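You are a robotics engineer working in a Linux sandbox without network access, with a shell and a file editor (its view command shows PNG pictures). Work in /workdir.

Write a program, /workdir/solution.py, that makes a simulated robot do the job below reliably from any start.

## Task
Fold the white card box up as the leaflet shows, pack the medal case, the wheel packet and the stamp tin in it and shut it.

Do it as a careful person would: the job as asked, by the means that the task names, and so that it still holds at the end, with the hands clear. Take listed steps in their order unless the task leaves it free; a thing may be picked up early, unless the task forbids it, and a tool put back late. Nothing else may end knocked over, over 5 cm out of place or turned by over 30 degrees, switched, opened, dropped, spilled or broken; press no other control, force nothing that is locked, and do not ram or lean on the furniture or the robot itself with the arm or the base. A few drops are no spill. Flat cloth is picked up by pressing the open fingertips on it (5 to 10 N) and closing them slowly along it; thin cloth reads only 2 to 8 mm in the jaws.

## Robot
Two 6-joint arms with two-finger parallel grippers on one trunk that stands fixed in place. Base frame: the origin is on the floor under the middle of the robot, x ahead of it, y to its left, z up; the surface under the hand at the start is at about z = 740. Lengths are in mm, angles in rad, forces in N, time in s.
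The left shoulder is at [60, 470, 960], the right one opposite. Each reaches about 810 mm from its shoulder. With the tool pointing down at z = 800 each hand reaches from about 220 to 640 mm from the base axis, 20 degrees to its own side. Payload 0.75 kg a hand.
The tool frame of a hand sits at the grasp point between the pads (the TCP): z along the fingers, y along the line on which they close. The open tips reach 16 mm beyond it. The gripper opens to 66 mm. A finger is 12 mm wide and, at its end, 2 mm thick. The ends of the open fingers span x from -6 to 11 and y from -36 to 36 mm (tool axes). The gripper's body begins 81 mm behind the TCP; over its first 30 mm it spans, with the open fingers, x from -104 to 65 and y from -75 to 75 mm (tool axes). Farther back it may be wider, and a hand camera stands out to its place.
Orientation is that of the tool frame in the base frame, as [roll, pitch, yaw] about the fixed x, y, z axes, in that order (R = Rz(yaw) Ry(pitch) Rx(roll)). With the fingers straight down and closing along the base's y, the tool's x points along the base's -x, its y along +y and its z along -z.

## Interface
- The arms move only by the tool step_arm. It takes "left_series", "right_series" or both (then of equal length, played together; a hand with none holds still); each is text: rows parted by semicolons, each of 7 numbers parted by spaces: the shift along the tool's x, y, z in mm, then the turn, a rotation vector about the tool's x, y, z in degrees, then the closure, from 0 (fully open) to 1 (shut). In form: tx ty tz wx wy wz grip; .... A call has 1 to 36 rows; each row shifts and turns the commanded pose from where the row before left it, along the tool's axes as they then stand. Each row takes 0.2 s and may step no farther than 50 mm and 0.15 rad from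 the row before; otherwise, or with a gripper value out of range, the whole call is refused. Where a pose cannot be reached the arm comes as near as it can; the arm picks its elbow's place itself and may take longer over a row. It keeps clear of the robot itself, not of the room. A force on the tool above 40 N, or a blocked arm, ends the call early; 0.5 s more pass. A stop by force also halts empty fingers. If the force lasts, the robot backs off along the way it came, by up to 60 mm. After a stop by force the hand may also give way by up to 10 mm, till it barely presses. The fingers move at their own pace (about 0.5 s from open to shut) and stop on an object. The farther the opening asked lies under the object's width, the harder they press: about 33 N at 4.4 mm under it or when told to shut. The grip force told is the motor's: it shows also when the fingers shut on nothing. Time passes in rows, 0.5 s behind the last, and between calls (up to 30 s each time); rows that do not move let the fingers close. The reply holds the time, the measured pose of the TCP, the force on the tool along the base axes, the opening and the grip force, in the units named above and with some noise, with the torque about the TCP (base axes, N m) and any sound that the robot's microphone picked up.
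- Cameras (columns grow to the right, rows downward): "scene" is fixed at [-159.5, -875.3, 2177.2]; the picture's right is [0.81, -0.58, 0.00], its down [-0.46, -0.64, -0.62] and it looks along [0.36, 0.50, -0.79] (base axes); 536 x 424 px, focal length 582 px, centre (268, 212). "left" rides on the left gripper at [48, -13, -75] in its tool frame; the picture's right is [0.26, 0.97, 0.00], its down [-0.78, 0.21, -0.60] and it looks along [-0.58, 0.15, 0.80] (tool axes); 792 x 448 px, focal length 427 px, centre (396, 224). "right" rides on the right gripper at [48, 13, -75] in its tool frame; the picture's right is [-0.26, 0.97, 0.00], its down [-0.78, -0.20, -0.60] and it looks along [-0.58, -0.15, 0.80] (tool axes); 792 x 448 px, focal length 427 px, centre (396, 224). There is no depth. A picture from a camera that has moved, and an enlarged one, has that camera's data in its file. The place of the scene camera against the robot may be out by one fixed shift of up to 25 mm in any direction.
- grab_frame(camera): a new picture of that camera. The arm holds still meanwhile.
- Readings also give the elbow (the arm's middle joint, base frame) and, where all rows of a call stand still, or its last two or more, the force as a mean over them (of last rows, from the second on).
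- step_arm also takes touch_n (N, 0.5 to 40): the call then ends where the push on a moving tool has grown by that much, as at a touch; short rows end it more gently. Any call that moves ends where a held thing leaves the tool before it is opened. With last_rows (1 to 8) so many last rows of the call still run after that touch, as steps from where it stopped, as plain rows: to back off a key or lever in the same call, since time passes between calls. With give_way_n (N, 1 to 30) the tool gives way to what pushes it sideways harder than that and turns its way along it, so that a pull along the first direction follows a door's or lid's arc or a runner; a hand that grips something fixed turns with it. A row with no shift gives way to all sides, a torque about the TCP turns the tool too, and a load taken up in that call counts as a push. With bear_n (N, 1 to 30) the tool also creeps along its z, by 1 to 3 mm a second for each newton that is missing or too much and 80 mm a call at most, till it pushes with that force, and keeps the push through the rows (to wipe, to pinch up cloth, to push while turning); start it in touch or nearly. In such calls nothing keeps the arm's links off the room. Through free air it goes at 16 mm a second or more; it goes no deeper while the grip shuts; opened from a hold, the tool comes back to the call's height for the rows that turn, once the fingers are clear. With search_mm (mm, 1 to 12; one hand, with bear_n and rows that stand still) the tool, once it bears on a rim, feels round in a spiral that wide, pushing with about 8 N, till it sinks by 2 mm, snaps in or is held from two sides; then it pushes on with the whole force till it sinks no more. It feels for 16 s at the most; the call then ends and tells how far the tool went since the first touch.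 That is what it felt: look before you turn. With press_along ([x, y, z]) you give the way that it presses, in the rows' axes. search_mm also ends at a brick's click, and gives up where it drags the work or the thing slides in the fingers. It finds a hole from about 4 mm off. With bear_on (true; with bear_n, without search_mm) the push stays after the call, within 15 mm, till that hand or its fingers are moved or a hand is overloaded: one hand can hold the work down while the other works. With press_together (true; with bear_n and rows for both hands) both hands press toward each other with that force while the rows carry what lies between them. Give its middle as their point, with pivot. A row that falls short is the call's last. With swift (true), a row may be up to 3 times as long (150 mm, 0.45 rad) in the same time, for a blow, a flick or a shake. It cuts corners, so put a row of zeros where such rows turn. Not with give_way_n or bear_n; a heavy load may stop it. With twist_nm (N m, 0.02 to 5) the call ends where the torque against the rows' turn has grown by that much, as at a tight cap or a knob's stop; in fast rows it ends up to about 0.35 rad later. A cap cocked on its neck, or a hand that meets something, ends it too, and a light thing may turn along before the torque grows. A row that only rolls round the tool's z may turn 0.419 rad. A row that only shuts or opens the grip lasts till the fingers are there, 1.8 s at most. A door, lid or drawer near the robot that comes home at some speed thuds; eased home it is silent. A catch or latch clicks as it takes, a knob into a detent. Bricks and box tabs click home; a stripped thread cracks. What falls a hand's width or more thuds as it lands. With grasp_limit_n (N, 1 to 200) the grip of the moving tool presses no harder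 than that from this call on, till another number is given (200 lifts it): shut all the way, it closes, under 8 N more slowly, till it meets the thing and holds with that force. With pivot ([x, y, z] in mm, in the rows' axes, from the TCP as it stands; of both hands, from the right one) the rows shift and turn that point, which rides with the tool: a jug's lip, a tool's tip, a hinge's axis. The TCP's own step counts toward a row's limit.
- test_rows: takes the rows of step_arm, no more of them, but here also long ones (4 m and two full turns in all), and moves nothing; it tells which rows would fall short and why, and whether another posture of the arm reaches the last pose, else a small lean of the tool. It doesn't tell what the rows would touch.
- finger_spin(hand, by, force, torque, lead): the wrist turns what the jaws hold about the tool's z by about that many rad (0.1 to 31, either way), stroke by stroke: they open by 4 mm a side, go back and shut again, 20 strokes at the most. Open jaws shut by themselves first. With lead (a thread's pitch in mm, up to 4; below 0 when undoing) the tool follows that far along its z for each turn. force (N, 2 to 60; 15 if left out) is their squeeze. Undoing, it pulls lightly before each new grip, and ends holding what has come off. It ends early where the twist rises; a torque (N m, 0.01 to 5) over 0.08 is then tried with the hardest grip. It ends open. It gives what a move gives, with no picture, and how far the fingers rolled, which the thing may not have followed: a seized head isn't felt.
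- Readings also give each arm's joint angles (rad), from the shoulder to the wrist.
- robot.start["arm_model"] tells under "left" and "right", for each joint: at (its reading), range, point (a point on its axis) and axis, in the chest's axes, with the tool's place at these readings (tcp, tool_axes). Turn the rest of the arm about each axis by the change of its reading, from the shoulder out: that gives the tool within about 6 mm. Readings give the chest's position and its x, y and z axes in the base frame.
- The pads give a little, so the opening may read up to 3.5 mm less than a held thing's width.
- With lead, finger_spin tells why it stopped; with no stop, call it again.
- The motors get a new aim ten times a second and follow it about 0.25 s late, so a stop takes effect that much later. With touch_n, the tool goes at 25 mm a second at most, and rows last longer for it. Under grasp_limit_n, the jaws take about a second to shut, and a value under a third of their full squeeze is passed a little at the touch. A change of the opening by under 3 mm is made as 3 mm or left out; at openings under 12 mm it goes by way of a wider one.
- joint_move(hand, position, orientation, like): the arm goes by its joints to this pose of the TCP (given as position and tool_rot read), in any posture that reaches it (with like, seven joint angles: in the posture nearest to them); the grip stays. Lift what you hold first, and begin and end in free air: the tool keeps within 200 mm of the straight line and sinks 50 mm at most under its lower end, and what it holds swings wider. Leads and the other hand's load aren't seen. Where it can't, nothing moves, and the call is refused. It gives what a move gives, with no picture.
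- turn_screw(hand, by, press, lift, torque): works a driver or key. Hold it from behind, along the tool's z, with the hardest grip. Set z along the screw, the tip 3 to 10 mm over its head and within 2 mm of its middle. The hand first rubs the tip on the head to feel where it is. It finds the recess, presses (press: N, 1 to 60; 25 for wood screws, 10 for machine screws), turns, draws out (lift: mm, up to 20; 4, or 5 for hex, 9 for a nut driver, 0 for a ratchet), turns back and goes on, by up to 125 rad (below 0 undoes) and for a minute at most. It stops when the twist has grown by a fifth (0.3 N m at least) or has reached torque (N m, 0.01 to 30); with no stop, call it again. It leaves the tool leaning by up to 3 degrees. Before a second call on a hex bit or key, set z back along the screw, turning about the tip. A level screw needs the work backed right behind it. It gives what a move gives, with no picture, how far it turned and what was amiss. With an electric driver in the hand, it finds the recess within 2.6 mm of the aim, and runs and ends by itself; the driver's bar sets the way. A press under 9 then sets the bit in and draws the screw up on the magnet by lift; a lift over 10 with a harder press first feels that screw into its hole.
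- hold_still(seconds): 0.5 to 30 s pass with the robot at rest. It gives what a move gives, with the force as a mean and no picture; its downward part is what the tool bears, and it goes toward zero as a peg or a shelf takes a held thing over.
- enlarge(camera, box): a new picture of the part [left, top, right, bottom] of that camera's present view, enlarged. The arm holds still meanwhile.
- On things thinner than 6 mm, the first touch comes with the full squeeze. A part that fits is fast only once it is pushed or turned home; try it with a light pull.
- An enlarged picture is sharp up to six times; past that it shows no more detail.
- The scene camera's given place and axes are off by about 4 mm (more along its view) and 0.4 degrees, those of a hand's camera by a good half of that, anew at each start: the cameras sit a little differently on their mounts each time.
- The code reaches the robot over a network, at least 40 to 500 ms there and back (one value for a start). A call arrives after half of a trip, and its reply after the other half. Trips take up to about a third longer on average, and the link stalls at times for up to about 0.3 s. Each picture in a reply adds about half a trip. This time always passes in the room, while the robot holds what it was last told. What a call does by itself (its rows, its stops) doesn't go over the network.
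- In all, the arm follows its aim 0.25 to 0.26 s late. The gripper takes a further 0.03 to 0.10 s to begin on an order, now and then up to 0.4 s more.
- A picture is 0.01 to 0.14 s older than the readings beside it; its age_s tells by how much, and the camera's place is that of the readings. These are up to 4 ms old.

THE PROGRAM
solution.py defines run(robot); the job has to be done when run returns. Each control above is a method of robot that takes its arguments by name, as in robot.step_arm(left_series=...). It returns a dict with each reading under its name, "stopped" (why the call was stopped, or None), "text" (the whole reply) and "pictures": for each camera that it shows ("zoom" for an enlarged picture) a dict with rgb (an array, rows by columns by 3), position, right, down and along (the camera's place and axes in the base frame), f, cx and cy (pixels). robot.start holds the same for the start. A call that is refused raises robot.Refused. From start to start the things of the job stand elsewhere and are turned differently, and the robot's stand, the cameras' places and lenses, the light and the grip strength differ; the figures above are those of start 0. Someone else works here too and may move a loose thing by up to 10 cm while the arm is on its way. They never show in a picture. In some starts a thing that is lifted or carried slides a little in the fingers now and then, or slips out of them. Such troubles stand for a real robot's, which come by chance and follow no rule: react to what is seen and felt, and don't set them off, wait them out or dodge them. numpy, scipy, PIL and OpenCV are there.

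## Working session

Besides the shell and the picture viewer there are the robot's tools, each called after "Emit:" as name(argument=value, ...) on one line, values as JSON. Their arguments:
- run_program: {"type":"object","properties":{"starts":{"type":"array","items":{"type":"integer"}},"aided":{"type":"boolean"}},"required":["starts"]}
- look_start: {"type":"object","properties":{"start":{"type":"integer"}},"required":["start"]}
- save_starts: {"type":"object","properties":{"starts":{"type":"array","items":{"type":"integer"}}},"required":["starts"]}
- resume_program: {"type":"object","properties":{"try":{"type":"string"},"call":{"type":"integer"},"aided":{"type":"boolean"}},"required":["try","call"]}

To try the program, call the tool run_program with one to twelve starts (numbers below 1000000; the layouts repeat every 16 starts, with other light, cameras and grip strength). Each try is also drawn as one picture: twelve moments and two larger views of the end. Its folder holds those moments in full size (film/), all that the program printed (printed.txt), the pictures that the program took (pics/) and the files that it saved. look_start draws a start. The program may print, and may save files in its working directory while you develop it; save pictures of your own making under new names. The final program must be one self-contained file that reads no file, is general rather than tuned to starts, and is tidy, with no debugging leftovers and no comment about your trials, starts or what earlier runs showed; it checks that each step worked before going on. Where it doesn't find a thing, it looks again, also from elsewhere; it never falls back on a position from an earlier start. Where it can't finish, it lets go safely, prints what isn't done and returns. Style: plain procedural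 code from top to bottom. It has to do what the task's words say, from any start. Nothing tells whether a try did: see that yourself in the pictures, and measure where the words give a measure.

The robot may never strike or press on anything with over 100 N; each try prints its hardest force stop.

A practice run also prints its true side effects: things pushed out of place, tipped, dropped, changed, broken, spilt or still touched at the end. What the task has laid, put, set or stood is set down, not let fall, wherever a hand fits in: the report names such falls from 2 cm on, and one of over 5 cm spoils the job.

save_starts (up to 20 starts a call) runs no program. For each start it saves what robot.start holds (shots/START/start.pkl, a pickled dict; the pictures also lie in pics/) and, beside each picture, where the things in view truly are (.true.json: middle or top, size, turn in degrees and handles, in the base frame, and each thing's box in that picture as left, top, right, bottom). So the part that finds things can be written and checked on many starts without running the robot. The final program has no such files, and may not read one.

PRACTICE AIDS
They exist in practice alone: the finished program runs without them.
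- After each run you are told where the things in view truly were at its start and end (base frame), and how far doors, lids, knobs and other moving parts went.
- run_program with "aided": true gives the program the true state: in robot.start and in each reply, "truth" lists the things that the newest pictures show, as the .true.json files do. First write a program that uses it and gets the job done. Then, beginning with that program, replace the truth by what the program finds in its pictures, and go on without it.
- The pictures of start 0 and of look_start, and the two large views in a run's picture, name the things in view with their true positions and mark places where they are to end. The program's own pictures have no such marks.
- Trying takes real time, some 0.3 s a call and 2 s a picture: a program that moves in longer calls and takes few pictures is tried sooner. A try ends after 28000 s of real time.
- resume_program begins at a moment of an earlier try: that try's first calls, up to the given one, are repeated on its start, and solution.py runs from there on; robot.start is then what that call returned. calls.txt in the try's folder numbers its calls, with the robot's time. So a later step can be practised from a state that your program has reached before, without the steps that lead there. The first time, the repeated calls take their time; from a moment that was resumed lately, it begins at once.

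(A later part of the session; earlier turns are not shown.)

Emit:
run_program(starts=[99,108,109,110,111,115], aided=true)

```text
start 99: the program ran to its end; ended at 2091 s after 652 calls; force stops 0; side effects: none; picture: runs/090_start99/film.png
truly, at the start (base frame, mm): white card box middle [440.0, -101.0, 741.0], turned -5.0 degrees; medal case middle [295.0, -312.0, 750.0], turned 61.0 degrees; white card box inside top [440.0, -99.0, 743.0], turned -5.0 degrees; wheel packet middle [620.0, 256.0, 750.0], turned -31.0 degrees; stamp tin middle [438.0, -396.0, 749.0], turned 29.0 degrees; white card box inner wall middle [427.0, -260.0, 741.0], turned to 0.0 degrees (shut 90.0, open 0.0); white card box left back ear middle [338.0, 13.0, 741.0], turned to 0.0 degrees (shut 90.0, open 0.0); white card box wall top middle [429.0, -234.0, 741.0], turned to -0.0 degrees (shut 90.0, open 0.0); white card box left lid wing middle [357.0, 116.0, 741.0], turned to 0.0 degrees (shut 90.0, open 0.0); white card box front wall middle [431.0, -206.0, 741.0], turned to -0.0 degrees (shut 90.0, open 0.0); white card box right front ear middle [541.0, -217.0, 741.0], turned to -0.0 degrees (shut 90.0, open 0.0); white card box left side middle [329.0, -92.0, 741.0], turned to 0.0 degrees (shut 90.0, open 0.0); white card box left front ear middle [321.0, -199.0, 741.0], turned to -0.0 degrees (shut 90.0, open 0.0); white card box back wall middle [448.0, 5.0, 741.0], turned to -0.0 degrees (shut 90.0, open 0.0); white card box lid middle [457.0, 105.0, 741.0], turned to 0.0 degrees (shut 90.0, open 0.0); white card box lid flap middle [464.0, 200.0, 741.0], turned to 0.0 degrees (shut 90.0, open 0.0)
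truly, at the end (base frame, mm): white card box middle [408.0, -28.0, 741.0], turned 1.0 degrees; medal case middle [448.0, -46.0, 753.0], turned 89.0 degrees; white card box inside top [408.0, -26.0, 743.0], turned 1.0 degrees; wheel packet middle [382.0, 10.0, 753.0], turned 1.0 degrees; white card box wall top middle [410.0, -106.0, 790.0], turned to 80.9 degrees (shut 90.0, open 0.0); white card box left front ear middle [352.0, -107.0, 766.0], turned to 89.6 degrees (shut 90.0, open 0.0); white card box front wall middle [410.0, -110.0, 766.0], turned to 89.5 degrees (shut 90.0, open 0.0); white card box inner wall middle [410.0, -103.0, 767.0], turned to 98.1 degrees (shut 90.0, open 0.0); white card box lid flap middle [410.0, -98.0, 763.0], turned to 84.8 degrees (shut 90.0, open 0.0); white card box right front ear middle [467.0, -105.0, 766.0], turned to 89.6 degrees (shut 90.0, open 0.0)
truly, parts that move: white card box inner wall turns from 90 (shut) to 0 (open) degrees: 0 at the start, -2.2 to 109.2 on the way, 98.1 at the end; white card box left back ear turns from 90 (shut) to 0 (open) degrees: 0 at the start, -4.8 to 155.9 on the way, 89.7 at the end; white card box wall top turns from 90 (shut) to 0 (open) degrees: -0 at the start, -2.7 to 113.8 on the way, 80.9 at the end; white card box left lid wing turns from 90 (shut) to 0 (open) degrees: 0 at the start, 0 to 155.3 on the way, 92.2 at the end; white card box front wall turns from 90 (shut) to 0 (open) degrees: -0 at the start, -6.2 to 91.9 on the way, 89.5 at the end; white card box right front ear turns from 90 (shut) to 0 (open) degrees: -0 at the start, -2.7 to 158.3 on the way, 89.6 at the end; white card box left side turns from 90 (shut) to 0 (open) degrees: 0 at the start, 0 to 92 on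 the way, 89.7 at the end; white card box left front ear turns from 90 (shut) to 0 (open) degrees: -0 at the start, -2.1 to 158.1 on the way, 89.6 at the end

start 108: the program ran to its end; ended at 2438 s after 673 calls; force stops 0; side effects: none; picture: runs/090_start108/film.png
truly, at the start (base frame, mm): white card box middle [360.0, -125.0, 741.0], turned 0.0 degrees; medal case middle [279.0, -531.0, 750.0], turned 83.0 degrees; white card box inside top [360.0, -124.0, 743.0], turned 0.0 degrees; wheel packet middle [421.0, 268.0, 750.0], turned -180.0 degrees; stamp tin middle [290.0, -427.0, 749.0], turned 32.0 degrees; white card box back wall middle [360.0, -20.0, 741.0], turned to -0.0 degrees (shut 90.0, open 0.0); white card box left lid wing middle [259.0, 83.0, 741.0], turned to 0.0 degrees (shut 90.0, open 0.0); white card box left side middle [250.0, -126.0, 741.0], turned to 0.0 degrees (shut 90.0, open 0.0); white card box inner wall middle [361.0, -285.0, 741.0], turned to 0.0 degrees (shut 90.0, open 0.0); white card box lid middle [359.0, 81.0, 741.0], turned to 0.0 degrees (shut 90.0, open 0.0); white card box wall top middle [361.0, -259.0, 741.0], turned to -0.0 degrees (shut 90.0, open 0.0); white card box front wall middle [361.0, -231.0, 741.0], turned to -0.0 degrees (shut 90.0, open 0.0); white card box left front ear middle [251.0, -233.0, 741.0], turned to -0.0 degrees (shut 90.0, open 0.0); white card box right back ear middle [470.0, -20.0, 741.0], turned to 0.0 degrees (shut 90.0, open 0.0); white card box right lid wing middle [460.0, 85.0, 741.0], turned to 0.0 degrees (shut 90.0, open 0.0); white card box lid flap middle [359.0, 177.0, 741.0], turned to 0.0 degrees (shut 90.0, open 0.0)
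truly, at the end (base frame, mm): white card box middle [354.0, 43.0, 741.0], turned -12.0 degrees; white card box inside top [354.0, 44.0, 743.0], turned -12.0 degrees; white card box left back ear middle [311.0, 132.0, 766.0], turned to 89.7 degrees (shut 90.0, open 0.0); white card box back wall middle [370.0, 124.0, 766.0], turned to 87.6 degrees (shut 90.0, open 0.0); white card box right back ear middle [428.0, 107.0, 766.0], turned to 89.7 degrees (shut 90.0, open 0.0); white card box lid middle [355.0, 50.0, 786.0], turned to 94.9 degrees (shut 90.0, open 0.0); white card box left lid wing middle [275.0, 64.0, 768.0], turned to 92.4 degrees (shut 90.0, open 0.0)
truly, parts that move: white card box back wall turns from 90 (shut) to 0 (open) degrees: -0 at the start, -4.6 to 90.7 on the way, 87.6 at the end; white card box left lid wing turns from 90 (shut) to 0 (open) degrees: 0 at the start, 0 to 155.3 on the way, 92.4 at the end; white card box left side turns from 90 (shut) to 0 (open) degrees: 0 at the start, 0 to 138.3 on the way, 89.7 at the end; white card box inner wall turns from 90 (shut) to 0 (open) degrees: 0 at the start, -3 to 113 on the way, 97.4 at the end; white card box lid turns from 90 (shut) to 0 (open) degrees: 0 at the start, 0 to 94.9 on the way, 94.9 at the end; white card box wall top turns from 90 (shut) to 0 (open) degrees: -0 at the start, -3.6 to 113.5 on the way, 81.7 at the end; white card box front wall turns from 90 (shut) to 0 (open) degrees: -0 at the start, -7.4 to 91.7 on the way, 89.5 at the end; white card box left front ear turns from 90 (shut) to 0 (open) degrees: -0 at the start, -2 to 159.3 on the way, 89.6 at the end

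start 109: the program ran to its end; ended at 2036 s after 588 calls; force stops 0; side effects: none; picture: runs/090_start109/film.png
truly, at the start (base frame, mm): white card box middle [376.0, -172.0, 741.0], turned 5.0 degrees; medal case middle [518.0, -361.0, 750.0], turned 62.0 degrees; white card box inside top [376.0, -170.0, 743.0], turned 5.0 degrees; wheel packet middle [274.0, 363.0, 750.0], turned -178.0 degrees; stamp tin middle [433.0, -456.0, 749.0], turned 171.0 degrees; white card box left front ear middle [276.0, -288.0, 741.0], turned to -0.0 degrees (shut 90.0, open 0.0); white card box wall top middle [388.0, -304.0, 741.0], turned to -0.0 degrees (shut 90.0, open 0.0); white card box inner wall middle [390.0, -331.0, 741.0], turned to 0.0 degrees (shut 90.0, open 0.0); white card box front wall middle [385.0, -277.0, 741.0], turned to -0.0 degrees (shut 90.0, open 0.0); white card box left lid wing middle [257.0, 28.0, 741.0], turned to 0.0 degrees (shut 90.0, open 0.0); white card box lid middle [358.0, 34.0, 741.0], turned to 0.0 degrees (shut 90.0, open 0.0); white card box left side middle [266.0, -181.0, 741.0], turned to 0.0 degrees (shut 90.0, open 0.0); white card box left back ear middle [257.0, -77.0, 741.0], turned to 0.0 degrees (shut 90.0, open 0.0); white card box lid flap middle [349.0, 129.0, 741.0], turned to 0.0 degrees (shut 90.0, open 0.0); white card box back wall middle [367.0, -66.0, 741.0], turned to -0.0 degrees (shut 90.0, open 0.0); white card box right front ear middle [496.0, -269.0, 741.0], turned to -0.0 degrees (shut 90.0, open 0.0)
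truly, at the end (base frame, mm): white card box middle [376.0, 13.0, 741.0], turned -12.0 degrees; white card box inside top [377.0, 14.0, 743.0], turned -12.0 degrees; stamp tin middle [339.0, -4.0, 752.0], turned 170.0 degrees; white card box left back ear middle [334.0, 101.0, 766.0], turned to 89.7 degrees (shut 90.0, open 0.0); white card box back wall middle [393.0, 94.0, 766.0], turned to 87.5 degrees (shut 90.0, open 0.0); white card box wall top middle [360.0, -64.0, 790.0], turned to 80.5 degrees (shut 90.0, open 0.0)
truly, parts that move: white card box left front ear turns from 90 (shut) to 0 (open) degrees: -0 at the start, -1.1 to 157.9 on the way, 89.6 at the end; white card box wall top turns from 90 (shut) to 0 (open) degrees: -0 at the start, -2.4 to 113.4 on the way, 80.5 at the end; white card box inner wall turns from 90 (shut) to 0 (open) degrees: 0 at the start, -1.9 to 117.8 on the way, 98.6 at the end; white card box front wall turns from 90 (shut) to 0 (open) degrees: -0 at the start, -5.2 to 91.7 on the way, 89.5 at the end; white card box left lid wing turns from 90 (shut) to 0 (open) degrees: 0 at the start, 0 to 155.6 on the way, 92.4 at the end; white card box lid turns from 90 (shut) to 0 (open) degrees: 0 at the start, 0 to 94.9 on the way, 94.9 at the end; white card box left side turns from 90 (shut) to 0 (open) degrees: 0 at the start, 0 to 92 on the way, 89.7 at the end; white card box left back ear turns from 90 (shut) to 0 (open) degrees: 0 at the start, -4.9 to 159.4 on the way, 89.7 at the end

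start 110: the program ran to its end; ended at 2214 s after 602 calls; force stops 0; side effects: none; picture: runs/090_start110/film.png
truly, at the start (base frame, mm): white card box middle [439.0, -120.0, 741.0], turned 22.0 degrees; medal case middle [420.0, -405.0, 750.0], turned 86.0 degrees; white card box inside top [438.0, -118.0, 743.0], turned 22.0 degrees; wheel packet middle [534.0, 377.0, 750.0], turned -125.0 degrees; stamp tin middle [279.0, -345.0, 749.0], turned -63.0 degrees; white card box lid middle [361.0, 71.0, 741.0], turned to 0.0 degrees (shut 90.0, open 0.0); white card box lid flap middle [325.0, 160.0, 741.0], turned to 0.0 degrees (shut 90.0, open 0.0); white card box left lid wing middle [267.0, 36.0, 741.0], turned to 0.0 degrees (shut 90.0, open 0.0); white card box back wall middle [399.0, -22.0, 741.0], turned to -0.0 degrees (shut 90.0, open 0.0); white card box right lid wing middle [453.0, 112.0, 741.0], turned to 0.0 degrees (shut 90.0, open 0.0); white card box left front ear middle [377.0, -261.0, 741.0], turned to -0.0 degrees (shut 90.0, open 0.0); white card box inner wall middle [499.0, -268.0, 741.0], turned to 0.0 degrees (shut 90.0, open 0.0); white card box left back ear middle [297.0, -64.0, 741.0], turned to 0.0 degrees (shut 90.0, open 0.0); white card box wall top middle [489.0, -243.0, 741.0], turned to -0.0 degrees (shut 90.0, open 0.0); white card box right back ear middle [502.0, 19.0, 741.0], turned to 0.0 degrees (shut 90.0, open 0.0); white card box front wall middle [479.0, -218.0, 741.0], turned to -0.0 degrees (shut 90.0, open 0.0)
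truly, at the end (base frame, mm): white card box middle [357.0, 45.0, 741.0], turned -11.0 degrees; medal case middle [391.0, 19.0, 753.0], turned -102.0 degrees; stamp tin middle [321.0, 23.0, 752.0], turned 170.0 degrees; white card box back wall middle [373.0, 126.0, 766.0], turned to 87.5 degrees (shut 90.0, open 0.0)
truly, parts that move: white card box lid turns from 90 (shut) to 0 (open) degrees: 0 at the start, 0 to 94.9 on the way, 94.9 at the end; white card box lid flap turns from 90 (shut) to 0 (open) degrees: 0 at the start, -0.2 to 110 on the way, 84.7 at the end; white card box left lid wing turns from 90 (shut) to 0 (open) degrees: 0 at the start, 0 to 150.7 on the way, 89.7 at the end; white card box back wall turns from 90 (shut) to 0 (open) degrees: -0 at the start, -4.9 to 90.7 on the way, 87.5 at the end; white card box right lid wing turns from 90 (shut) to 0 (open) degrees: 0 at the start, 0 to 159.4 on the way, 94.7 at the end; white card box left front ear turns from 90 (shut) to 0 (open) degrees: -0 at the start, -0.9 to 158.7 on the way, 89.6 at the end; white card box inner wall turns from 90 (shut) to 0 (open) degrees: 0 at the start, -1.8 to 109.9 on the way, 96.8 at the end; white card box left back ear turns from 90 (shut) to 0 (open) degrees: 0 at the start, -4.4 to 160.5 on the way, 89.6 at the end

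start 111: the program ran to its end; ended at 2086 s after 635 calls; force stops 0; side effects: none; picture: runs/090_start111/film.png
truly, at the start (base frame, mm): white card box middle [417.0, 15.0, 741.0], turned 21.0 degrees; medal case middle [570.0, -329.0, 750.0], turned -107.0 degrees; white card box inside top [416.0, 17.0, 743.0], turned 21.0 degrees; wheel packet middle [283.0, 394.0, 750.0], turned -119.0 degrees; stamp tin middle [459.0, -278.0, 749.0], turned -36.0 degrees; white card box lid middle [342.0, 207.0, 741.0], turned to 0.0 degrees (shut 90.0, open 0.0); white card box back wall middle [379.0, 114.0, 741.0], turned to -0.0 degrees (shut 90.0, open 0.0); white card box right lid wing middle [435.0, 247.0, 741.0], turned to 0.0 degrees (shut 90.0, open 0.0); white card box right back ear middle [482.0, 153.0, 741.0], turned to 0.0 degrees (shut 90.0, open 0.0); white card box left lid wing middle [248.0, 174.0, 741.0], turned to 0.0 degrees (shut 90.0, open 0.0); white card box left back ear middle [276.0, 73.0, 741.0], turned to 0.0 degrees (shut 90.0, open 0.0); white card box lid flap middle [308.0, 297.0, 741.0], turned to 0.0 degrees (shut 90.0, open 0.0); white card box left front ear middle [353.0, -125.0, 741.0], turned to -0.0 degrees (shut 90.0, open 0.0); white card box right side middle [520.0, 55.0, 741.0], turned to 0.0 degrees (shut 90.0, open 0.0); white card box inner wall middle [475.0, -134.0, 741.0], turned to 0.0 degrees (shut 90.0, open 0.0); white card box left side middle [314.0, -25.0, 741.0], turned to 0.0 degrees (shut 90.0, open 0.0)
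truly, at the end (base frame, mm): white card box middle [381.0, 23.0, 741.0], turned -10.0 degrees; white card box inside top [381.0, 24.0, 743.0], turned -10.0 degrees; wheel packet middle [364.0, 68.0, 753.0], turned 171.0 degrees; white card box left back ear middle [335.0, 110.0, 766.0], turned to 89.6 degrees (shut 90.0, open 0.0); white card box back wall middle [394.0, 104.0, 766.0], turned to 87.5 degrees (shut 90.0, open 0.0)
truly, parts that move: white card box lid turns from 90 (shut) to 0 (open) degrees: 0 at the start, 0 to 94.9 on the way, 94.9 at the end; white card box back wall turns from 90 (shut) to 0 (open) degrees: -0 at the start, -5 to 90.7 on the way, 87.5 at the end; white card box right lid wing turns from 90 (shut) to 0 (open) degrees: 0 at the start, 0 to 147.6 on the way, 88.2 at the end; white card box right back ear turns from 90 (shut) to 0 (open) degrees: 0 at the start, -3.7 to 157.1 on the way, 89.6 at the end; white card box left lid wing turns from 90 (shut) to 0 (open) degrees: 0 at the start, 0 to 154 on the way, 91.6 at the end; white card box left back ear turns from 90 (shut) to 0 (open) degrees: 0 at the start, -3.7 to 159.8 on the way, 89.6 at the end; white card box lid flap turns from 90 (shut) to 0 (open) degrees: 0 at the start, -0.2 to 110.3 on the way, 84.7 at the end; white card box left front ear turns from 90 (shut) to 0 (open) degrees: -0 at the start, -0.7 to 156.5 on the way, 89.6 at the end

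start 115: the program ran to its end; ended at 2317 s after 633 calls; force stops 0; side effects: none; picture: runs/090_start115/film.png
truly, at the start (base frame, mm): white card box middle [440.0, -101.0, 741.0], turned -5.0 degrees; medal case middle [295.0, -313.0, 750.0], turned 61.0 degrees; white card box inside top [440.0, -99.0, 743.0], turned -5.0 degrees; wheel packet middle [620.0, 256.0, 750.0], turned -31.0 degrees; stamp tin middle [438.0, -396.0, 749.0], turned 29.0 degrees; white card box left back ear middle [338.0, 13.0, 741.0], turned to 0.0 degrees (shut 90.0, open 0.0); white card box left lid wing middle [357.0, 116.0, 741.0], turned to 0.0 degrees (shut 90.0, open 0.0); white card box left side middle [329.0, -92.0, 741.0], turned to 0.0 degrees (shut 90.0, open 0.0); white card box inner wall middle [427.0, -260.0, 741.0], turned to 0.0 degrees (shut 90.0, open 0.0); white card box wall top middle [429.0, -234.0, 741.0], turned to -0.0 degrees (shut 90.0, open 0.0); white card box back wall middle [448.0, 5.0, 741.0], turned to -0.0 degrees (shut 90.0, open 0.0); white card box lid middle [457.0, 105.0, 741.0], turned to 0.0 degrees (shut 90.0, open 0.0); white card box front wall middle [431.0, -206.0, 741.0], turned to -0.0 degrees (shut 90.0, open 0.0); white card box right front ear middle [541.0, -217.0, 741.0], turned to -0.0 degrees (shut 90.0, open 0.0); white card box left front ear middle [321.0, -199.0, 741.0], turned to -0.0 degrees (shut 90.0, open 0.0); white card box lid flap middle [464.0, 200.0, 741.0], turned to 0.0 degrees (shut 90.0, open 0.0)
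truly, at the end (base frame, mm): white card box middle [411.0, -18.0, 741.0], turned 1.0 degrees; medal case middle [454.0, -34.0, 753.0], turned -179.0 degrees; white card box inside top [411.0, -16.0, 743.0], turned 1.0 degrees; wheel packet middle [391.0, 24.0, 753.0], turned 0.0 degrees; white card box wall top middle [412.0, -96.0, 790.0], turned to 81.5 degrees (shut 90.0, open 0.0); white card box left front ear middle [355.0, -96.0, 766.0], turned to 89.6 degrees (shut 90.0, open 0.0); white card box front wall middle [412.0, -99.0, 766.0], turned to 89.5 degrees (shut 90.0, open 0.0); white card box inner wall middle [412.0, -92.0, 767.0], turned to 97.6 degrees (shut 90.0, open 0.0); white card box lid flap middle [412.0, -88.0, 763.0], turned to 84.8 degrees (shut 90.0, open 0.0)
truly, parts that move: white card box left back ear turns from 90 (shut) to 0 (open) degrees: 0 at the start, -4.9 to 160.9 on the way, 89.5 at the end; white card box left lid wing turns from 90 (shut) to 0 (open) degrees: 0 at the start, 0 to 153.2 on the way, 91.4 at the end; white card box left side turns from 90 (shut) to 0 (open) degrees: 0 at the start, 0 to 92 on the way, 89.7 at the end; white card box inner wall turns from 90 (shut) to 0 (open) degrees: 0 at the start, -1.8 to 109.7 on the way, 97.6 at the end; white card box wall top turns from 90 (shut) to 0 (open) degrees: -0 at the start, -2.2 to 114.5 on the way, 81.5 at the end; white card box back wall turns from 90 (shut) to 0 (open) degrees: -0 at the start, -4.6 to 90.6 on the way, 87.5 at the end; white card box lid turns from 90 (shut) to 0 (open) degrees: 0 at the start, 0 to 94.9 on the way, 94.9 at the end; white card box front wall turns from 90 (shut) to 0 (open) degrees: -0 at the start, -5.5 to 91.8 on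 the way, 89.5 at the end
```

```bash
cd /workdir && cat src/f_motion.py && sed -n 672,678p runs/089_start99/calls.txt | cut -c1-300
```

```text
# ---------------------------------------------------------------- moving

# How far each joint comes to rest from its command, after moving up and after moving down.
LAG_RISING = np.radians([-0.08, 0.40, 0.03, -0.30, -0.17, -0.10])
LAG_FALLING = np.radians([0.08, 0.70, 0.75, 0.13, 0.18, 0.15])
LAG_PER_LOAD = np.radians([0, 0.21, 0, 0, 0, 0])      # more after moving down, for each N m at the shoulder
STIFFNESS = vec(72, 265, 240, 70, 70, 20) * 1000      # of the joints, in N mm a radian


def joints_now(hand):
    q = read_joints(hand)
    return q + joint_error(q, state['errors'][hand])


def pose_now(hand):
    return (*forward(hand, joints_now(hand)), state['opening'][hand], NO_PUSH)


def pose_aimed(hand):
    return (*forward(hand, state['aim'][hand]), state['opening'][hand], NO_PUSH)


def body_now(hand):
    return balls(hand, state['aim'][hand], state['opening'][hand])


def jaws(hand):
    return state['reply'][hand + '_opening']


def tips(pose):
    return pose[0] + TIP * pose[1][:, 2]


def tip_rates(hand, q):
    """How the finger tips move with each joint."""
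    places = np.array([tips(forward(hand, q + d)) for d in np.vstack([np.zeros(6), 1e-4 * np.eye(6)])])
    return (places[1:] - places[0]) / 1e-4


def compliance(hand, q):
    """How far (mm) the finger tips give for each newton."""
    rates = tip_rates(hand, q)
    return rates.T @ (rates / STIFFNESS[:, None])


def wait(seconds):
    state['reply'] = state['robot'].hold_still(seconds=seconds)


def take_over(hand):
    """Carry on from where the hand is, its command being its reading."""
    state['command'][hand] = read_pose(hand)
    state['aim'][hand] = joints_now(hand)
    state['lag'][hand] = np.zeros(6)
    state['trim'][hand] = np.zeros(6)
    state['push'][hand] = NO_PUSH


def anchor():
    """Make the hands' commands known, by ordering them to where they are in free air."""
    for hand in HANDS:
        take_over(hand)
        reply = state['reply']
        state['reply'] = state['robot'].joint_move(hand=hand, position=list(reply[hand + '_position']),
                                                   orientation=list(reply[hand + '_tool_rot']),
                                                   like=list(reply[hand + '_joint angles']))
    state['adrift'] = False


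def rows_for(hand, path):
    """The rows for a path, allowing for the joints' errors, lag and give, and the hand's state after them."""
    (p, R), aim, lag, rows = state['command'][hand], state['aim'][hand], state['lag'][hand], []
    for q, opening, push in path:
        if np.any(q != aim):
            lag = np.clip(lag - 4 * (q - aim), LAG_RISING, LAG_FALLING + LAG_PER_LOAD * weight_loads(q)[0])
        off = joint_error(q, state['errors'][hand]) + lag + state['trim'][hand]
        p1, R1 = forward(hand, q - off + tip_rates(hand, q) @ push / STIFFNESS)
        rows.append([*R.T @ (p1 - p), *np.degrees(rot_vector(R.T @ R1)), np.clip(1 - opening / 66, 0, 1)])
        p, R, aim = p1, R1, q
    text = '; '.join(' '.join('%.3f' % value for value in row) for row in rows)
    return text, dict(command=(p, R), aim=aim, lag=lag, opening=path[-1][1], push=path[-1][2])


def play(paths, loose=False, **options):
    """Run paths of (true joint angles, opening, push), one entry a row.

    With loose it does not matter if what was between the fingers comes free."""
    while any(paths.values()):
        count = min(36, max(len(path) for path in paths.values()))
        series = {hand: rows_for(hand, (path + path[-1:] * count)[:count]) for hand, path in paths.items() if path}
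        reply = state['robot'].step_arm(**{hand + '_series': text for hand, (text, _) in series.items()}, **options)
        state['reply'], stopped = reply, reply['stopped']
        state['clicked'] |= 'click' in reply['text']
        for hand, (_, after) in series.items():
            for key, value in after.items():
                state[key][hand] = value
        if stopped and loose and 'left the tool' in stopped:
            count = int((re.findall(r'row (\d+)', stopped) or [count])[0])
            for hand in series:
                q = paths[hand][:max(1, count - 1)][-1][0]
                state['command'][hand] = forward(hand, q - joint_error(q, state['errors'][hand]))
            paths, state['adrift'] = {hand: paths[hand][count:] or [row_now(hand)] for hand in series}, True
            continue
        if stopped:
            for hand in HANDS:
                take_over(hand)
        shortfalls = [float(mm) for mm in re.findall(r'short by ([\d.]+) mm', reply['text'])]
        state['adrift'] |= bool(stopped or shortfalls)
        if stopped or max(shortfalls, default=0) > 4:
            raise Trouble(stopped or 'an arm fell short of its aim')
        paths = {hand: path[count:] for hand, path in paths.items()}


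def row_now(hand):
    return state['aim'][hand], state['opening'][hand], state['push'][hand]


def straight_path(hand, row, pose, step):
    """Rows from a row to a pose along a straight line, step mm each."""
    (q, opening0, push0), (p1, R1, opening1, push1) = row, pose
    p0, R0 = forward(hand, q)
    turn, path = rot_vector(R0.T @ R1), []
    count = int(np.ceil(max(np.linalg.norm(p1 - p0) / step, np.linalg.norm(turn) / min(0.1, step / 70),
                            np.linalg.norm(push1 - push0) / 4, 0.5)))
    for s in np.arange(1, count + 1) / count:
        before, q = q, inverse(hand, p0 + s * (p1 - p0), R0 @ rot(s * turn), like=q)
        if q is None or np.abs(q - before).max() > 0.6:
            raise Trouble('the %s hand cannot reach %s' % (hand, np.round(p1)))
        path.append((q, opening0 + s * (opening1 - opening0), push0 + s * (push1 - push0)))
    return path


def move_both(poses, step=8.0, **options):
    """Move hands in step with each other, each along straight lines through its own list of poses."""
    paths = {hand: [row_now(hand)] for hand in poses}
    for k in range(max(len(each) for each in poses.values())):
        legs = {hand: straight_path(hand, paths[hand][-1], each[min(k, len(each) - 1)], step)
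                for hand, each in poses.items()}
        count = max(len(leg) for leg in legs.values())
        for hand, leg in legs.items():
            paths[hand] += [leg[((i + 1) * len(leg) - 1) // count] for i in range(count)]
    play({hand: path[1:] for hand, path in paths.items()}, **options)


def move(hand, *poses, step=8.0, **options):
    move_both({hand: poses}, step, **options)


def follow(hand, poses, limit, extra=NO_PUSH):
    """Move through poses, pushing by up to limit harder where the tips lag; gives that extra push."""
    for p, R, opening, push in poses:
        move(hand, (p, R, opening, push + extra), step=3, loose=True)
        lag = tips(pose_aimed(hand)) - tips(pose_now(hand))
        extra = extra + 0.5 * np.linalg.solve(compliance(hand, state['aim'][hand]), lag)
        extra = extra * limit / max(limit, np.linalg.norm(extra))
    return extra


def trim(*hands):
    """Allow from now on for how far these hands, which touch nothing, have come to rest from their aim."""
    for hand in hands:
        state['trim'][hand] = np.clip(state['trim'][hand] + joints_now(hand) - state['aim'][hand], -0.02, 0.02)


def swing(hand, corners):
    """Joint angles, one set a row, that lead through these postures with all joints moving together."""
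    joints = []
    for a, b in zip(corners, corners[1:]):
        poses = [forward(hand, q) for q in np.linspace(a, b, 9)]
        pace = max(max(np.linalg.norm(v[0] - u[0]) / 30, np.linalg.norm(v[1] - u[1]) / 0.145)
                   for u, v in zip(poses, poses[1:]))
        joints += list(np.linspace(a, b, int(np.ceil(8 * pace)) + 1)[1:])
    return joints or corners[-1:]


def travel(hand, pose):
    """Take the hand to a pose by a way that is clear of everything."""
    start, goal = state['aim'][hand], inverse(hand, *pose[:2])
    if goal is None:
        raise Trouble('the %s hand cannot reach %s' % (hand, np.round(pose[0])))
    shapes, other, rng = [card_shape({}, (), 14)], body_now(other_hand(hand)), np.random.default_rng(0)
    upward, best = vec(0, -1, 0.6, 0, 0.3, 0), (np.inf, None)
    for size in np.linspace(0, 1, 40):
        detour = size * rng.normal(0, [0.3, 0, 0.3, 0, 0.3, 0])
        corners = [np.clip(q + np.sqrt(size) * rng.uniform(0, 0.8) * upward + detour, *LIMITS.T) for q in (start, goal)]
        joints = swing(hand, [start, *corners, goal])
        lack = sum(tightness(balls(hand, q, pose[2]), shapes, other, 14) + 99 * max(0, 0.25 - q[4]) for q in joints)
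        if lack + 0.1 * len(joints) < best[0]:
            best = lack + 0.1 * len(joints), joints
        if lack < 2:
            break
    play({hand: [(q, pose[2], NO_PUSH) for q in best[1]]}, loose=True)


def park(*hands):
    for hand in hands:
        travel(hand, (vec(330, 450 * SIDE[hand], 1010), axes(-UP, Y), 66.0, NO_PUSH))


def let_go():
    """Ease off, open the fingers and draw the hands back, whatever they were doing."""
    for hand in sorted(HANDS, key=lambda hand: hand == state['holder']):
        pose = backed(pose_now(hand), 0, min(66.0, jaws(hand) + 22))
        if tips(pose)[2] < TABLE + 220:
            for each in (pose, raised(backed(pose, 30), 5), raised(backed(pose, 60), 25)):
                try:
                    move(hand, each, step=5, loose=True, grasp_limit_n=200)
                except (Trouble, state['robot'].Refused):
                    pass
    state['holder'] = None
    state['folds']['tilt'] = 0.0


def begin(robot):
    state.update(robot=robot, reply=robot.start, command={}, aim={}, lag={}, trim={}, push={}, holder=None,
                 clicked=False, locked=False,
                 opening={hand: 66.0 for hand in HANDS}, box=np.zeros(3), goods={}, leaflet=[],
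                 folds={name: 0.0 for name in NAMES[1:] + ['tilt']},
                 errors={'scene': np.zeros(6), 'left': np.zeros(15), 'right': np.zeros(15)})
    anchor()
672 2136.3 s step_arm
673 2139.5 s step_arm
674 2140.6 s hold_still
675 2140.6 s grab_frame
676 2140.7 s grab_frame
677 2151.0 s step_arm
678 2153.2 s step_arm
```

```bash
cd /workdir && cat src/g_look.py && W=500 tool/br.sh 090 99 | tail -12 && tail -24 runs/090_start99/log.txt
```

```text
# ---------------------------------------------------------------- looking


def camera_pose(hand, target, distance, heading, tilt, roll=0.0):
    """Pose that aims the hand's camera at target; the fingers lean by tilt toward heading (rad)."""
    R = rot_z(heading) @ rot_y(-tilt) @ rot_z(roll) @ axes(-UP, Y)
    s = SIDE[hand]
    return target - R @ (distance * vec(-0.58, 0.15 * s, 0.80) + vec(48, -13 * s, -75)), R, 66.0, NO_PUSH


def aim_camera(hand, target, distance, heading):
    """Bring the hand's camera to look down at target, as nearly toward heading as it can."""
    options = [(6 * abs(turn) + 10 * abs(tilt + 0.05) + 0.04 * farther, (distance + farther, heading + turn, tilt))
               for turn in np.arange(-1.5, 1.6, 0.25) for tilt in (-0.35, -0.2, -0.05, 0.1, 0.25)
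               for farther in (0, 50, 100)]
    shapes = [card_shape({})]
    option = choose(hand, options, lambda each: [(raised(camera_pose(hand, target, *each), height), shapes)
                                                 for height in (0, -35)], body_now(other_hand(hand)))[1]
    if option is None:
        park(hand)
    else:
        travel(hand, camera_pose(hand, target, *option))


def view_of(hand, target, distance):
    """A picture of target by a hand's camera, from the side of that hand's shoulder."""
    way = target - shoulder(hand)
    aim_camera(hand, target, distance, np.arctan2(way[1], way[0]))
    wait(0.5)
    return take_view(hand)


def zoomed_scene(scene, centre, radius):
    """An enlarged scene picture of the space round centre."""
    uv = project(view_camera(scene), centre + radius * np.array([level(a) for a in range(0, 360, 30)]))
    low, high = np.maximum(uv.min(0), 0), np.minimum(uv.max(0), scene['rgb'].shape[1::-1])
    return take_view('scene', [int(v) for v in (*low, *high)])


def calibration_pose(hand, taken, rng):
    """A pose that shows the blank from a posture as unlike those already taken as may be."""
    R, origin = box_frame(state['box'])
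    options = []
    for tries in range(6000):
        target = origin + R @ vec(rng.uniform(-40, 40), rng.uniform(-60, 200), 0)
        pose = camera_pose(hand, target, rng.uniform(260, 400 + tries / 30), rng.uniform(-np.pi, np.pi),
                           rng.uniform(0, 0.8), rng.uniform(-np.pi, np.pi))
        (x, y, z), q = pose[0], inverse(hand, *pose[:2])
        if q is not None and q[4] > 0.35 and abs(q[3]) < 1.2 and abs(q[5]) < 2.3 and z > 880 and 270 < x < 470 \
                and SIDE[hand] * y > -150 and (pose[1] @ vec(-0.58, 0, 0.8))[2] < -0.72 + tries / 40000:
            unlike = min((np.linalg.norm((q - other) * [2, 2, 2, 1.5, 1.5, 0.7]) for other in taken), default=z)
            options.append((unlike, pose))
            if len(options) == 25:
                break
    if not options:
        raise Trouble('the %s hand cannot see the blank' % hand)
    return max(options, key=lambda each: each[0])[1]


def find_blank():
    """Find the flat blank in the scene picture, with the arms in other places if they hide it."""
    best = (0.0,)
    for x, y in ((330, 450), (250, 680), (300, 220)):
        for hand in HANDS:
            travel(hand, (vec(x, y * SIDE[hand], 1010), axes(-UP, Y), 66.0, NO_PUSH))
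        scene = take_view('scene')
        box, score = search_blank(scene)
        best = max(best, (score, box, scene), key=lambda each: each[0])
        if score > 0.55:
            break
    if best[0] < 0.25:
        raise Trouble('the blank is not to be seen')
    state['box'] = best[1]
    R, origin = box_frame(state['box'])
    return best[2], zoomed_scene(best[2], origin + R @ vec(0, 68, 0), 280)


def calibrate(again=2):
    """Find the errors of the cameras and of the joint readings from views of the flat blank; gives these views."""
    views, rng = list(find_blank()), np.random.default_rng(0)
    ties = [tie for tie in [match_flat(views[1], state['box'], 0.008)] if tie]
    for hand in HANDS:
        park(other_hand(hand))
        taken, matched = [], 0
        while matched < 7 and len(taken) < 12:
            travel(hand, calibration_pose(hand, taken, rng))
            taken.append(state['aim'][hand])
            wait(0.5)
            views.append(take_view(hand))
            tie = match_flat(views[-1], state['box'], 0.16 if matched < 2 else 0.06)
            if tie and adjust(ties + [tie]):
                ties.append(tie)
                matched += 1
                state['aim'] = {each: joints_now(each) for each in HANDS}
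        if matched < 6 and again:
            return calibrate(again - 1)
        if matched < 4:
            raise Trouble('the %s camera does not make out the blank' % hand)
    return views


def seek_good(name, views=()):
    """Find a good in these views, or else by looking where it last lay and then all over the table."""
    last = state['goods'].get(name)
    targets = ([] if last is None else [last[:3]]) + [vec(x, y, TABLE) for x in (470, 340, 600)
                                                      for y in (-400, 400, -150, 150)]
    best = max((find_good(view, name) for view in views), key=lambda each: each[1], default=(None, 0.0))
    if best[0] is not None:
        targets.insert(0, best[0][:3])
    enough = 0.8
    while targets and best[1] < enough:
        target, enough = targets.pop(0), max(0.6, enough - 0.05)
        hand = 'left' if target[1] > 0 else 'right'
        park(other_hand(hand))
        place, quality = find_good(view_of(hand, target, 360), name)
        if quality > best[1] + 0.02:
            best = place, quality
            targets.insert(0, place[:3])
    if best[1] < 0.45:
        raise Trouble('the %s is not to be seen' % name)
    state['goods'][name] = best[0]


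def survey():
    """Calibrate, and find the blank, the leaflet, the goods and the free table."""
    views = calibrate()
    for hand in HANDS[::-1]:
        views += [view_of(hand, vec(x, y * SIDE[hand], TABLE), 450) for x, y in ((600, 110), (500, 450))]
    state['sight'] = {hand: past_fingers([view for view in views if view['name'] == hand]) for hand in HANDS}
    state['leaflet'] = find_leaflet(views)
    for name in GOODS:
        seek_good(name, views[-4:] + views[:1])
    state['table'] = find_table(views)
    state['way'], state['wheel side'] = np.sign([np.cos(state['box'][2]), state['goods']['wheel packet'][1]])
    state['lid hand'], state['front hand'] = HANDS[::int(state['way'])]


def look(hands=None, again=2):
    """Measure anew where the box is and how it is folded, each camera taking in as much as fits from its own end."""
    R, origin = box_frame(state['box'])
    corners = np.vstack([PANELS[name][3] @ Q[:, :2].T + t for name, (Q, t) in panel_frames(state['folds']).items()])
    hands = hands or (state['lid hand'], state['front hand'])
    for hand in hands:
        way, askew = (1, 0.35) if hand == state['front hand'] else (-1, 0.1)
        near = corners[way * corners[:, 1] < np.min(way * corners[:, 1]) + 410]
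        spread = near @ vec(0, 0.84 * way, 0.54)
        aim_camera(hand, origin + R @ ((near[spread.argmin()] + near[spread.argmax()]) * [0, 0.5, 0.5]),
                   max(380, 0.95 * np.ptp(spread) + 90), state['box'][2] + way * np.pi / 2 - askew * SIDE[hand])
    if state['adrift'] and not state['holder']:
        anchor()
    wait(0.5)
    state['views'] = [take_view(hand) for hand in hands]
    fit_box(state['views'])
    if again and np.linalg.norm(state['box'][:2] - origin[:2]) > 35:
        look(hands, again - 1)
#15 fold the wings up t=1313 [c5] > l=28 w+=63 w-=4
#16 fold the wings up t=1375 > x=406 y=-15 [c5 from 14] > w-=56 TRUE w-:63
#17 fold the flap t=1471 [c1] > l=12 fl=62 TRUE w-:63
#18 fold the wings in t=1541 [c3] > l=5 w+=88 fl=23 TRUE fl:62 w-:63
#19 fold the wings in t=1610 [c2] > w-=100 fl=60 TRUE w-:93
#20 raise the back wall t=1689 > x=386 y=54 yaw=-12 TRUE w-:93 [c10 from inf] > b=36 l=12 w-=90 fl=51
#21 set the box within reach t=1807 > w-=94 x=410 y=-14 yaw=0 [c7 from 20]
#22 pack the medal case t=1835 > 
#23 pack the wheel packet t=1885 > be-=84
#24 pack the stamp tin t=1935 > 
#25 shut the lid t=1986 > b=89 l=94 w-=61 fl=68 x=407 y=-26 TRUE fl:85 be+:90end t=2091 real 3124

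    1985 r[28 -155 318] e[-2 2 3] 65.9 |
  > 
#25 shut the lid t=1986 
    1995 r[4 -132 90] e[1 -1 2] 0.0 |
    1997 r[3 -94 42] e[2 -2 1] 0.0 |
    1998 r[4 -85 42] e[1 -1 -1] 0.0 |
    2004 l[4 274 80] e[2 1 2] 65.9 |
    2008 l[3 181 30] e[6 3 1] 65.7 |
    2012 l[3 120 69] e[-6 -4 -1] 65.9 | l=27 b=66 be-=88
    2016 l[4 75 67] e[-10 -6 -3] 65.9 r[4 -85 42] e[-1 0 -2] 0.0 | b=90 l=34 be-=90
    2018 l[4 61 54] e[-5 -1 -3] 65.9 | l=62 be-=93
    2020 l[4 61 54] e[-3 -3 -1] 65.9 r[3 -110 56] e[0 -1 0] 0.0 | l=59 dy=-2
    2021 l[3 59 49] e[-4 -1 0] 65.9 | l=66
    2024 l[4 59 49] e[-10 -10 3] 65.9 r[3 -72 56] e[-1 -1 -2] 0.0 | fl=110 l=62 dx=-4 dy=-12
    2026 l[3 57 40] e[-9 -12 9] 65.9 F25 | fl=117 l=67 be-=95 dy=-15
    2028 l[3 57 40] e[-9 -9 -3] 65.9 r[4 -97 70] e[-1 0 0] 0.0 | b=87 fl=91 be-=89 l=86 be+=89 dx=-2
    2029 l[3 57 31] e[-9 -6 -2] 65.9 | fl=85 l=95
    2057 l[4 104 95] e[-6 -6 1] 65.9 r[4 -131 119] e[-1 0 0] 0.0 | dy=-13
    2062 l[-28 165 247] e[-6 -4 2] 65.9 |
    2067 r[14 -167 247] e[0 -1 -1] 65.9 |
  > b=89 l=94 w-=61 fl=68 x=407 y=-26 TRUE fl:85 be+:90
    2087 l[-69 478 254] e[0 -5 1] 65.9 | dx=0 dy=-0
    2091 r[-84 -422 254] e[-2 1 2] 65.9 |
end t=2091 real 3124
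```

```bash
cd /workdir/tool && cat > x_99.py <<'E'
_begin2=begin
def begin(robot):
    _begin2(robot)
    anchor()
    for h in HANDS: robot.grab_frame(camera=h)
    robot.grab_frame(camera='scene')
    b,f=true_state(); print('true',b,np.degrees(b[2]),{AB[k]:round(v) for k,v in f.items()})
    state['box']=to_mine(b); state['folds'].update(f)
    for n in GOODS: state['goods'][n]=slot(n)
    look()
    print('shut cost',plan_shutting())
_play2=play
def play(paths,**o):
    try: _play2(paths,**o)
    finally:
        if DBG.get('film') and max(tips(pose_aimed(h))[2] for h in HANDS)<860:
            r=state['robot'].r
            im=[r.grab_frame(camera=h)['pictures'][h]['rgb'] for h in HANDS]
            cv2.imwrite('f_%04d.jpg'%state['reply']['clock'],np.hstack(im)[...,::-1])
E
./mk.py from=90:99:25 x=x_99.py film=1
```

```text
resume 090_start99 ['627', '1986.2', 's', 'hold_still'] 1986.2
```

Emit:
resume_program(try="089_start99", call=674, aided=true)

```text
start 99: the program ran to its end; ended at 2342 s after 100 calls; force stops 0; side effects: none; picture: runs/091_start99/film.png
truly, at the start (base frame, mm): white card box middle [440.0, -101.0, 741.0], turned -5.0 degrees; medal case middle [295.0, -312.0, 750.0], turned 61.0 degrees; white card box inside top [440.0, -99.0, 743.0], turned -5.0 degrees; wheel packet middle [620.0, 256.0, 750.0], turned -31.0 degrees; stamp tin middle [438.0, -396.0, 749.0], turned 29.0 degrees; white card box inner wall middle [427.0, -260.0, 741.0], turned to 0.0 degrees (shut 90.0, open 0.0); white card box left back ear middle [338.0, 13.0, 741.0], turned to 0.0 degrees (shut 90.0, open 0.0); white card box wall top middle [429.0, -234.0, 741.0], turned to -0.0 degrees (shut 90.0, open 0.0); white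 card box left lid wing middle [357.0, 116.0, 741.0], turned to 0.0 degrees (shut 90.0, open 0.0); white card box front wall middle [431.0, -206.0, 741.0], turned to -0.0 degrees (shut 90.0, open 0.0); white card box right front ear middle [541.0, -217.0, 741.0], turned to -0.0 degrees (shut 90.0, open 0.0); white card box left side middle [329.0, -92.0, 741.0], turned to 0.0 degrees (shut 90.0, open 0.0); white card box left front ear middle [321.0, -199.0, 741.0], turned to -0.0 degrees (shut 90.0, open 0.0); white card box back wall middle [448.0, 5.0, 741.0], turned to -0.0 degrees (shut 90.0, open 0.0); white card box lid middle [457.0, 105.0, 741.0], turned to 0.0 degrees (shut 90.0, open 0.0); white card box lid flap middle [464.0, 200.0, 741.0], turned to 0.0 degrees (shut 90.0, open 0.0)
truly, at the end (base frame, mm): white card box middle [416.0, -39.0, 741.0], turned -24.0 degrees; white card box wall top middle [384.0, -111.0, 790.0], turned to 80.6 degrees (shut 90.0, open 0.0); white card box front wall middle [383.0, -114.0, 766.0], turned to 89.5 degrees (shut 90.0, open 0.0); white card box inner wall middle [386.0, -107.0, 767.0], turned to 98.4 degrees (shut 90.0, open 0.0); white card box left front ear middle [332.0, -87.0, 766.0], turned to 89.6 degrees (shut 90.0, open 0.0)
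truly, parts that move: white card box inner wall turns from 90 (shut) to 0 (open) degrees: 0 at the start, -1.7 to 111.2 on the way, 98.4 at the end; white card box left back ear turns from 90 (shut) to 0 (open) degrees: 0 at the start, -4.8 to 165.8 on the way, 89.7 at the end; white card box wall top turns from 90 (shut) to 0 (open) degrees: -0 at the start, -2.1 to 115 on the way, 80.6 at the end; white card box left lid wing turns from 90 (shut) to 0 (open) degrees: 0 at the start, 0 to 156.2 on the way, 92.6 at the end; white card box front wall turns from 90 (shut) to 0 (open) degrees: -0 at the start, -5.2 to 91.8 on the way, 89.5 at the end; white card box right front ear turns from 90 (shut) to 0 (open) degrees: -0 at the start, -2.2 to 157.2 on the way, 89.9 at the end; white card box left side turns from 90 (shut) to 0 (open) degrees: 0 at the start, 0 to 92 on the way, 89.7 at the end; white card box left front ear turns from 90 (shut) to 0 (open) degrees: -0 at the start, -2.4 to 160.1 on the way, 89.6 at the end
```

```bash
cd /workdir/runs/091_start99 && cat log.txt && ls *.jpg
```

```text
true [428.9 -15. -0.4] -24.383149476429832 {'fl': 51, 'w-': 94, 'l': 15, 'w+': 88, 't': 80, 'f': 90, 'fe+': 90, 'i': 98, 'fe-': 90, 'be-': 99, 'b': 36, 'T': 0, 's+': 89, 's-': 89}
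    2143 l[-68 221 320] e[0 0 1] 65.9 | fl=51 w-=94 l=15 w+=88 t=80 f=90 fe+=90 i=98 fe-=90 be-=99 s+=89 s-=89 b=37
    2144 r[28 -157 317] e[-1 0 -2] 65.9 |
  > l=15 be+=89 be-=99 x=428 y=-14 yaw=-24
shut cost (np.float64(9.65056217180606),)
#25 shut the lid t=2145 
    2154 r[4 -132 90] e[1 1 2] 0.0 | be+=88
    2157 r[3 -94 42] e[2 1 2] 0.0 |
    2158 r[4 -85 42] e[1 -1 -1] 0.0 |
    2163 l[4 272 83] e[-1 1 0] 65.9 |
    2167 l[4 179 33] e[1 1 1] 65.9 |
    2171 l[3 117 69] e[-1 1 -1] 65.9 | l=26 b=66
    2174 l[4 75 67] e[-4 -7 0] 65.9 r[3 -85 42] e[0 1 -1] 0.0 | b=90 l=34
    2177 l[3 61 54] e[-1 1 -1] 65.9 | l=59 be+=90
    2180 l[3 61 54] e[0 1 0] 65.9 r[3 -110 56] e[-1 -1 -1] 0.0 |
    2181 l[3 59 49] e[0 3 0] 65.9 | l=66
    2184 l[3 59 49] e[-3 -10 7] 65.9 r[4 -72 56] e[2 -2 -1] 0.0 | fl=106 l=57 dx=-3 dy=-16
    2186 l[3 57 40] e[-3 -11 10] 65.9 | fl=117 l=66
    2188 l[3 57 40] e[-1 -6 8] 65.9 r[4 -97 70] e[0 -3 -4] 0.0 | fl=72 b=87 l=72
    2190 l[3 57 31] e[2 -5 15] 65.9 F33 | fl=61 l=76 be-=89 dx=1
    2217 l[3 104 95] e[-2 -1 0] 65.9 r[4 -131 119] e[-1 0 0] 0.0 | l=48 b=56 fl=52 dy=-12
    2222 l[-28 165 247] e[0 -1 1] 65.9 | l=45 b=52
    2227 r[14 -167 247] e[3 -2 -1] 65.5 |
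  > b=86 l=1 w+=92 w-=99 fl=99 be-=87 x=421 y=-28 TRUE fl:52 l:45 w-:93 b:51 box [-3. -3. -0.]
    2248 r[4 -132 90] e[-2 0 0] 0.0 | dy=4
    2250 r[3 -94 42] e[0 0 1] 0.0 |
    2251 r[3 -85 42] e[-1 0 -2] 0.0 |
    2256 l[3 191 122] e[-2 1 -1] 65.9 |
    2260 l[3 115 72] e[-2 1 0] 65.9 | b=57
    2262 l[4 130 67] e[-2 -5 -3] 65.9 | b=52
    2266 l[3 75 67] e[-3 -1 -5] 65.9 r[3 -85 42] e[-3 2 -2] 0.0 | b=82 l=49 dy=2
    2268 l[3 61 54] e[-1 1 -3] 65.9 | b=90 l=62
    2271 l[3 61 54] e[0 1 -3] 65.9 r[4 -110 56] e[-1 -1 -2] 0.0 |
    2272 l[3 59 49] e[0 2 -2] 65.9 | l=69
    2276 l[3 59 49] e[-4 -12 6] 65.9 r[4 -72 56] e[-1 0 -1] 0.0 | fl=110 l=60 dx=-3 dy=-13
    2277 l[4 57 40] e[-3 -12 9] 65.9 F24 | fl=117 l=68
    2280 l[4 57 40] e[-2 -7 2] 65.9 r[4 -97 70] e[-3 0 -2] 0.0 | fl=92 b=86 l=81 dx=-1
    2281 l[3 57 31] e[-4 -5 -2] 65.9 | fl=85 l=95
    2309 l[3 104 95] e[-1 -2 -3] 65.9 r[4 -131 119] e[-2 0 -1] 0.0 | dy=-11
    2313 l[-68 153 247] e[1 -1 0] 65.9 |
    2318 r[14 -167 247] e[-1 -2 -2] 65.9 |
  > l=94 w+=68 w-=82 fl=70 x=415 y=-38 TRUE fl:85 be-:90 w-:93
    2338 l[-276 411 254] e[3 0 2] 65.9 | b=88 dy=0
    2342 r[90 -411 254] e[-3 2 0] 65.9 |
end t=2342 real 3079
f_2162.jpg
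f_2166.jpg
f_2171.jpg
f_2174.jpg
f_2176.jpg
f_2179.jpg
f_2180.jpg
f_2184.jpg
f_2185.jpg
f_2188.jpg
f_2189.jpg
f_2217.jpg
f_2259.jpg
f_2262.jpg
f_2265.jpg
f_2268.jpg
f_2271.jpg
f_2272.jpg
f_2275.jpg
f_2277.jpg
f_2279.jpg
f_2281.jpg
f_2308.jpg
```

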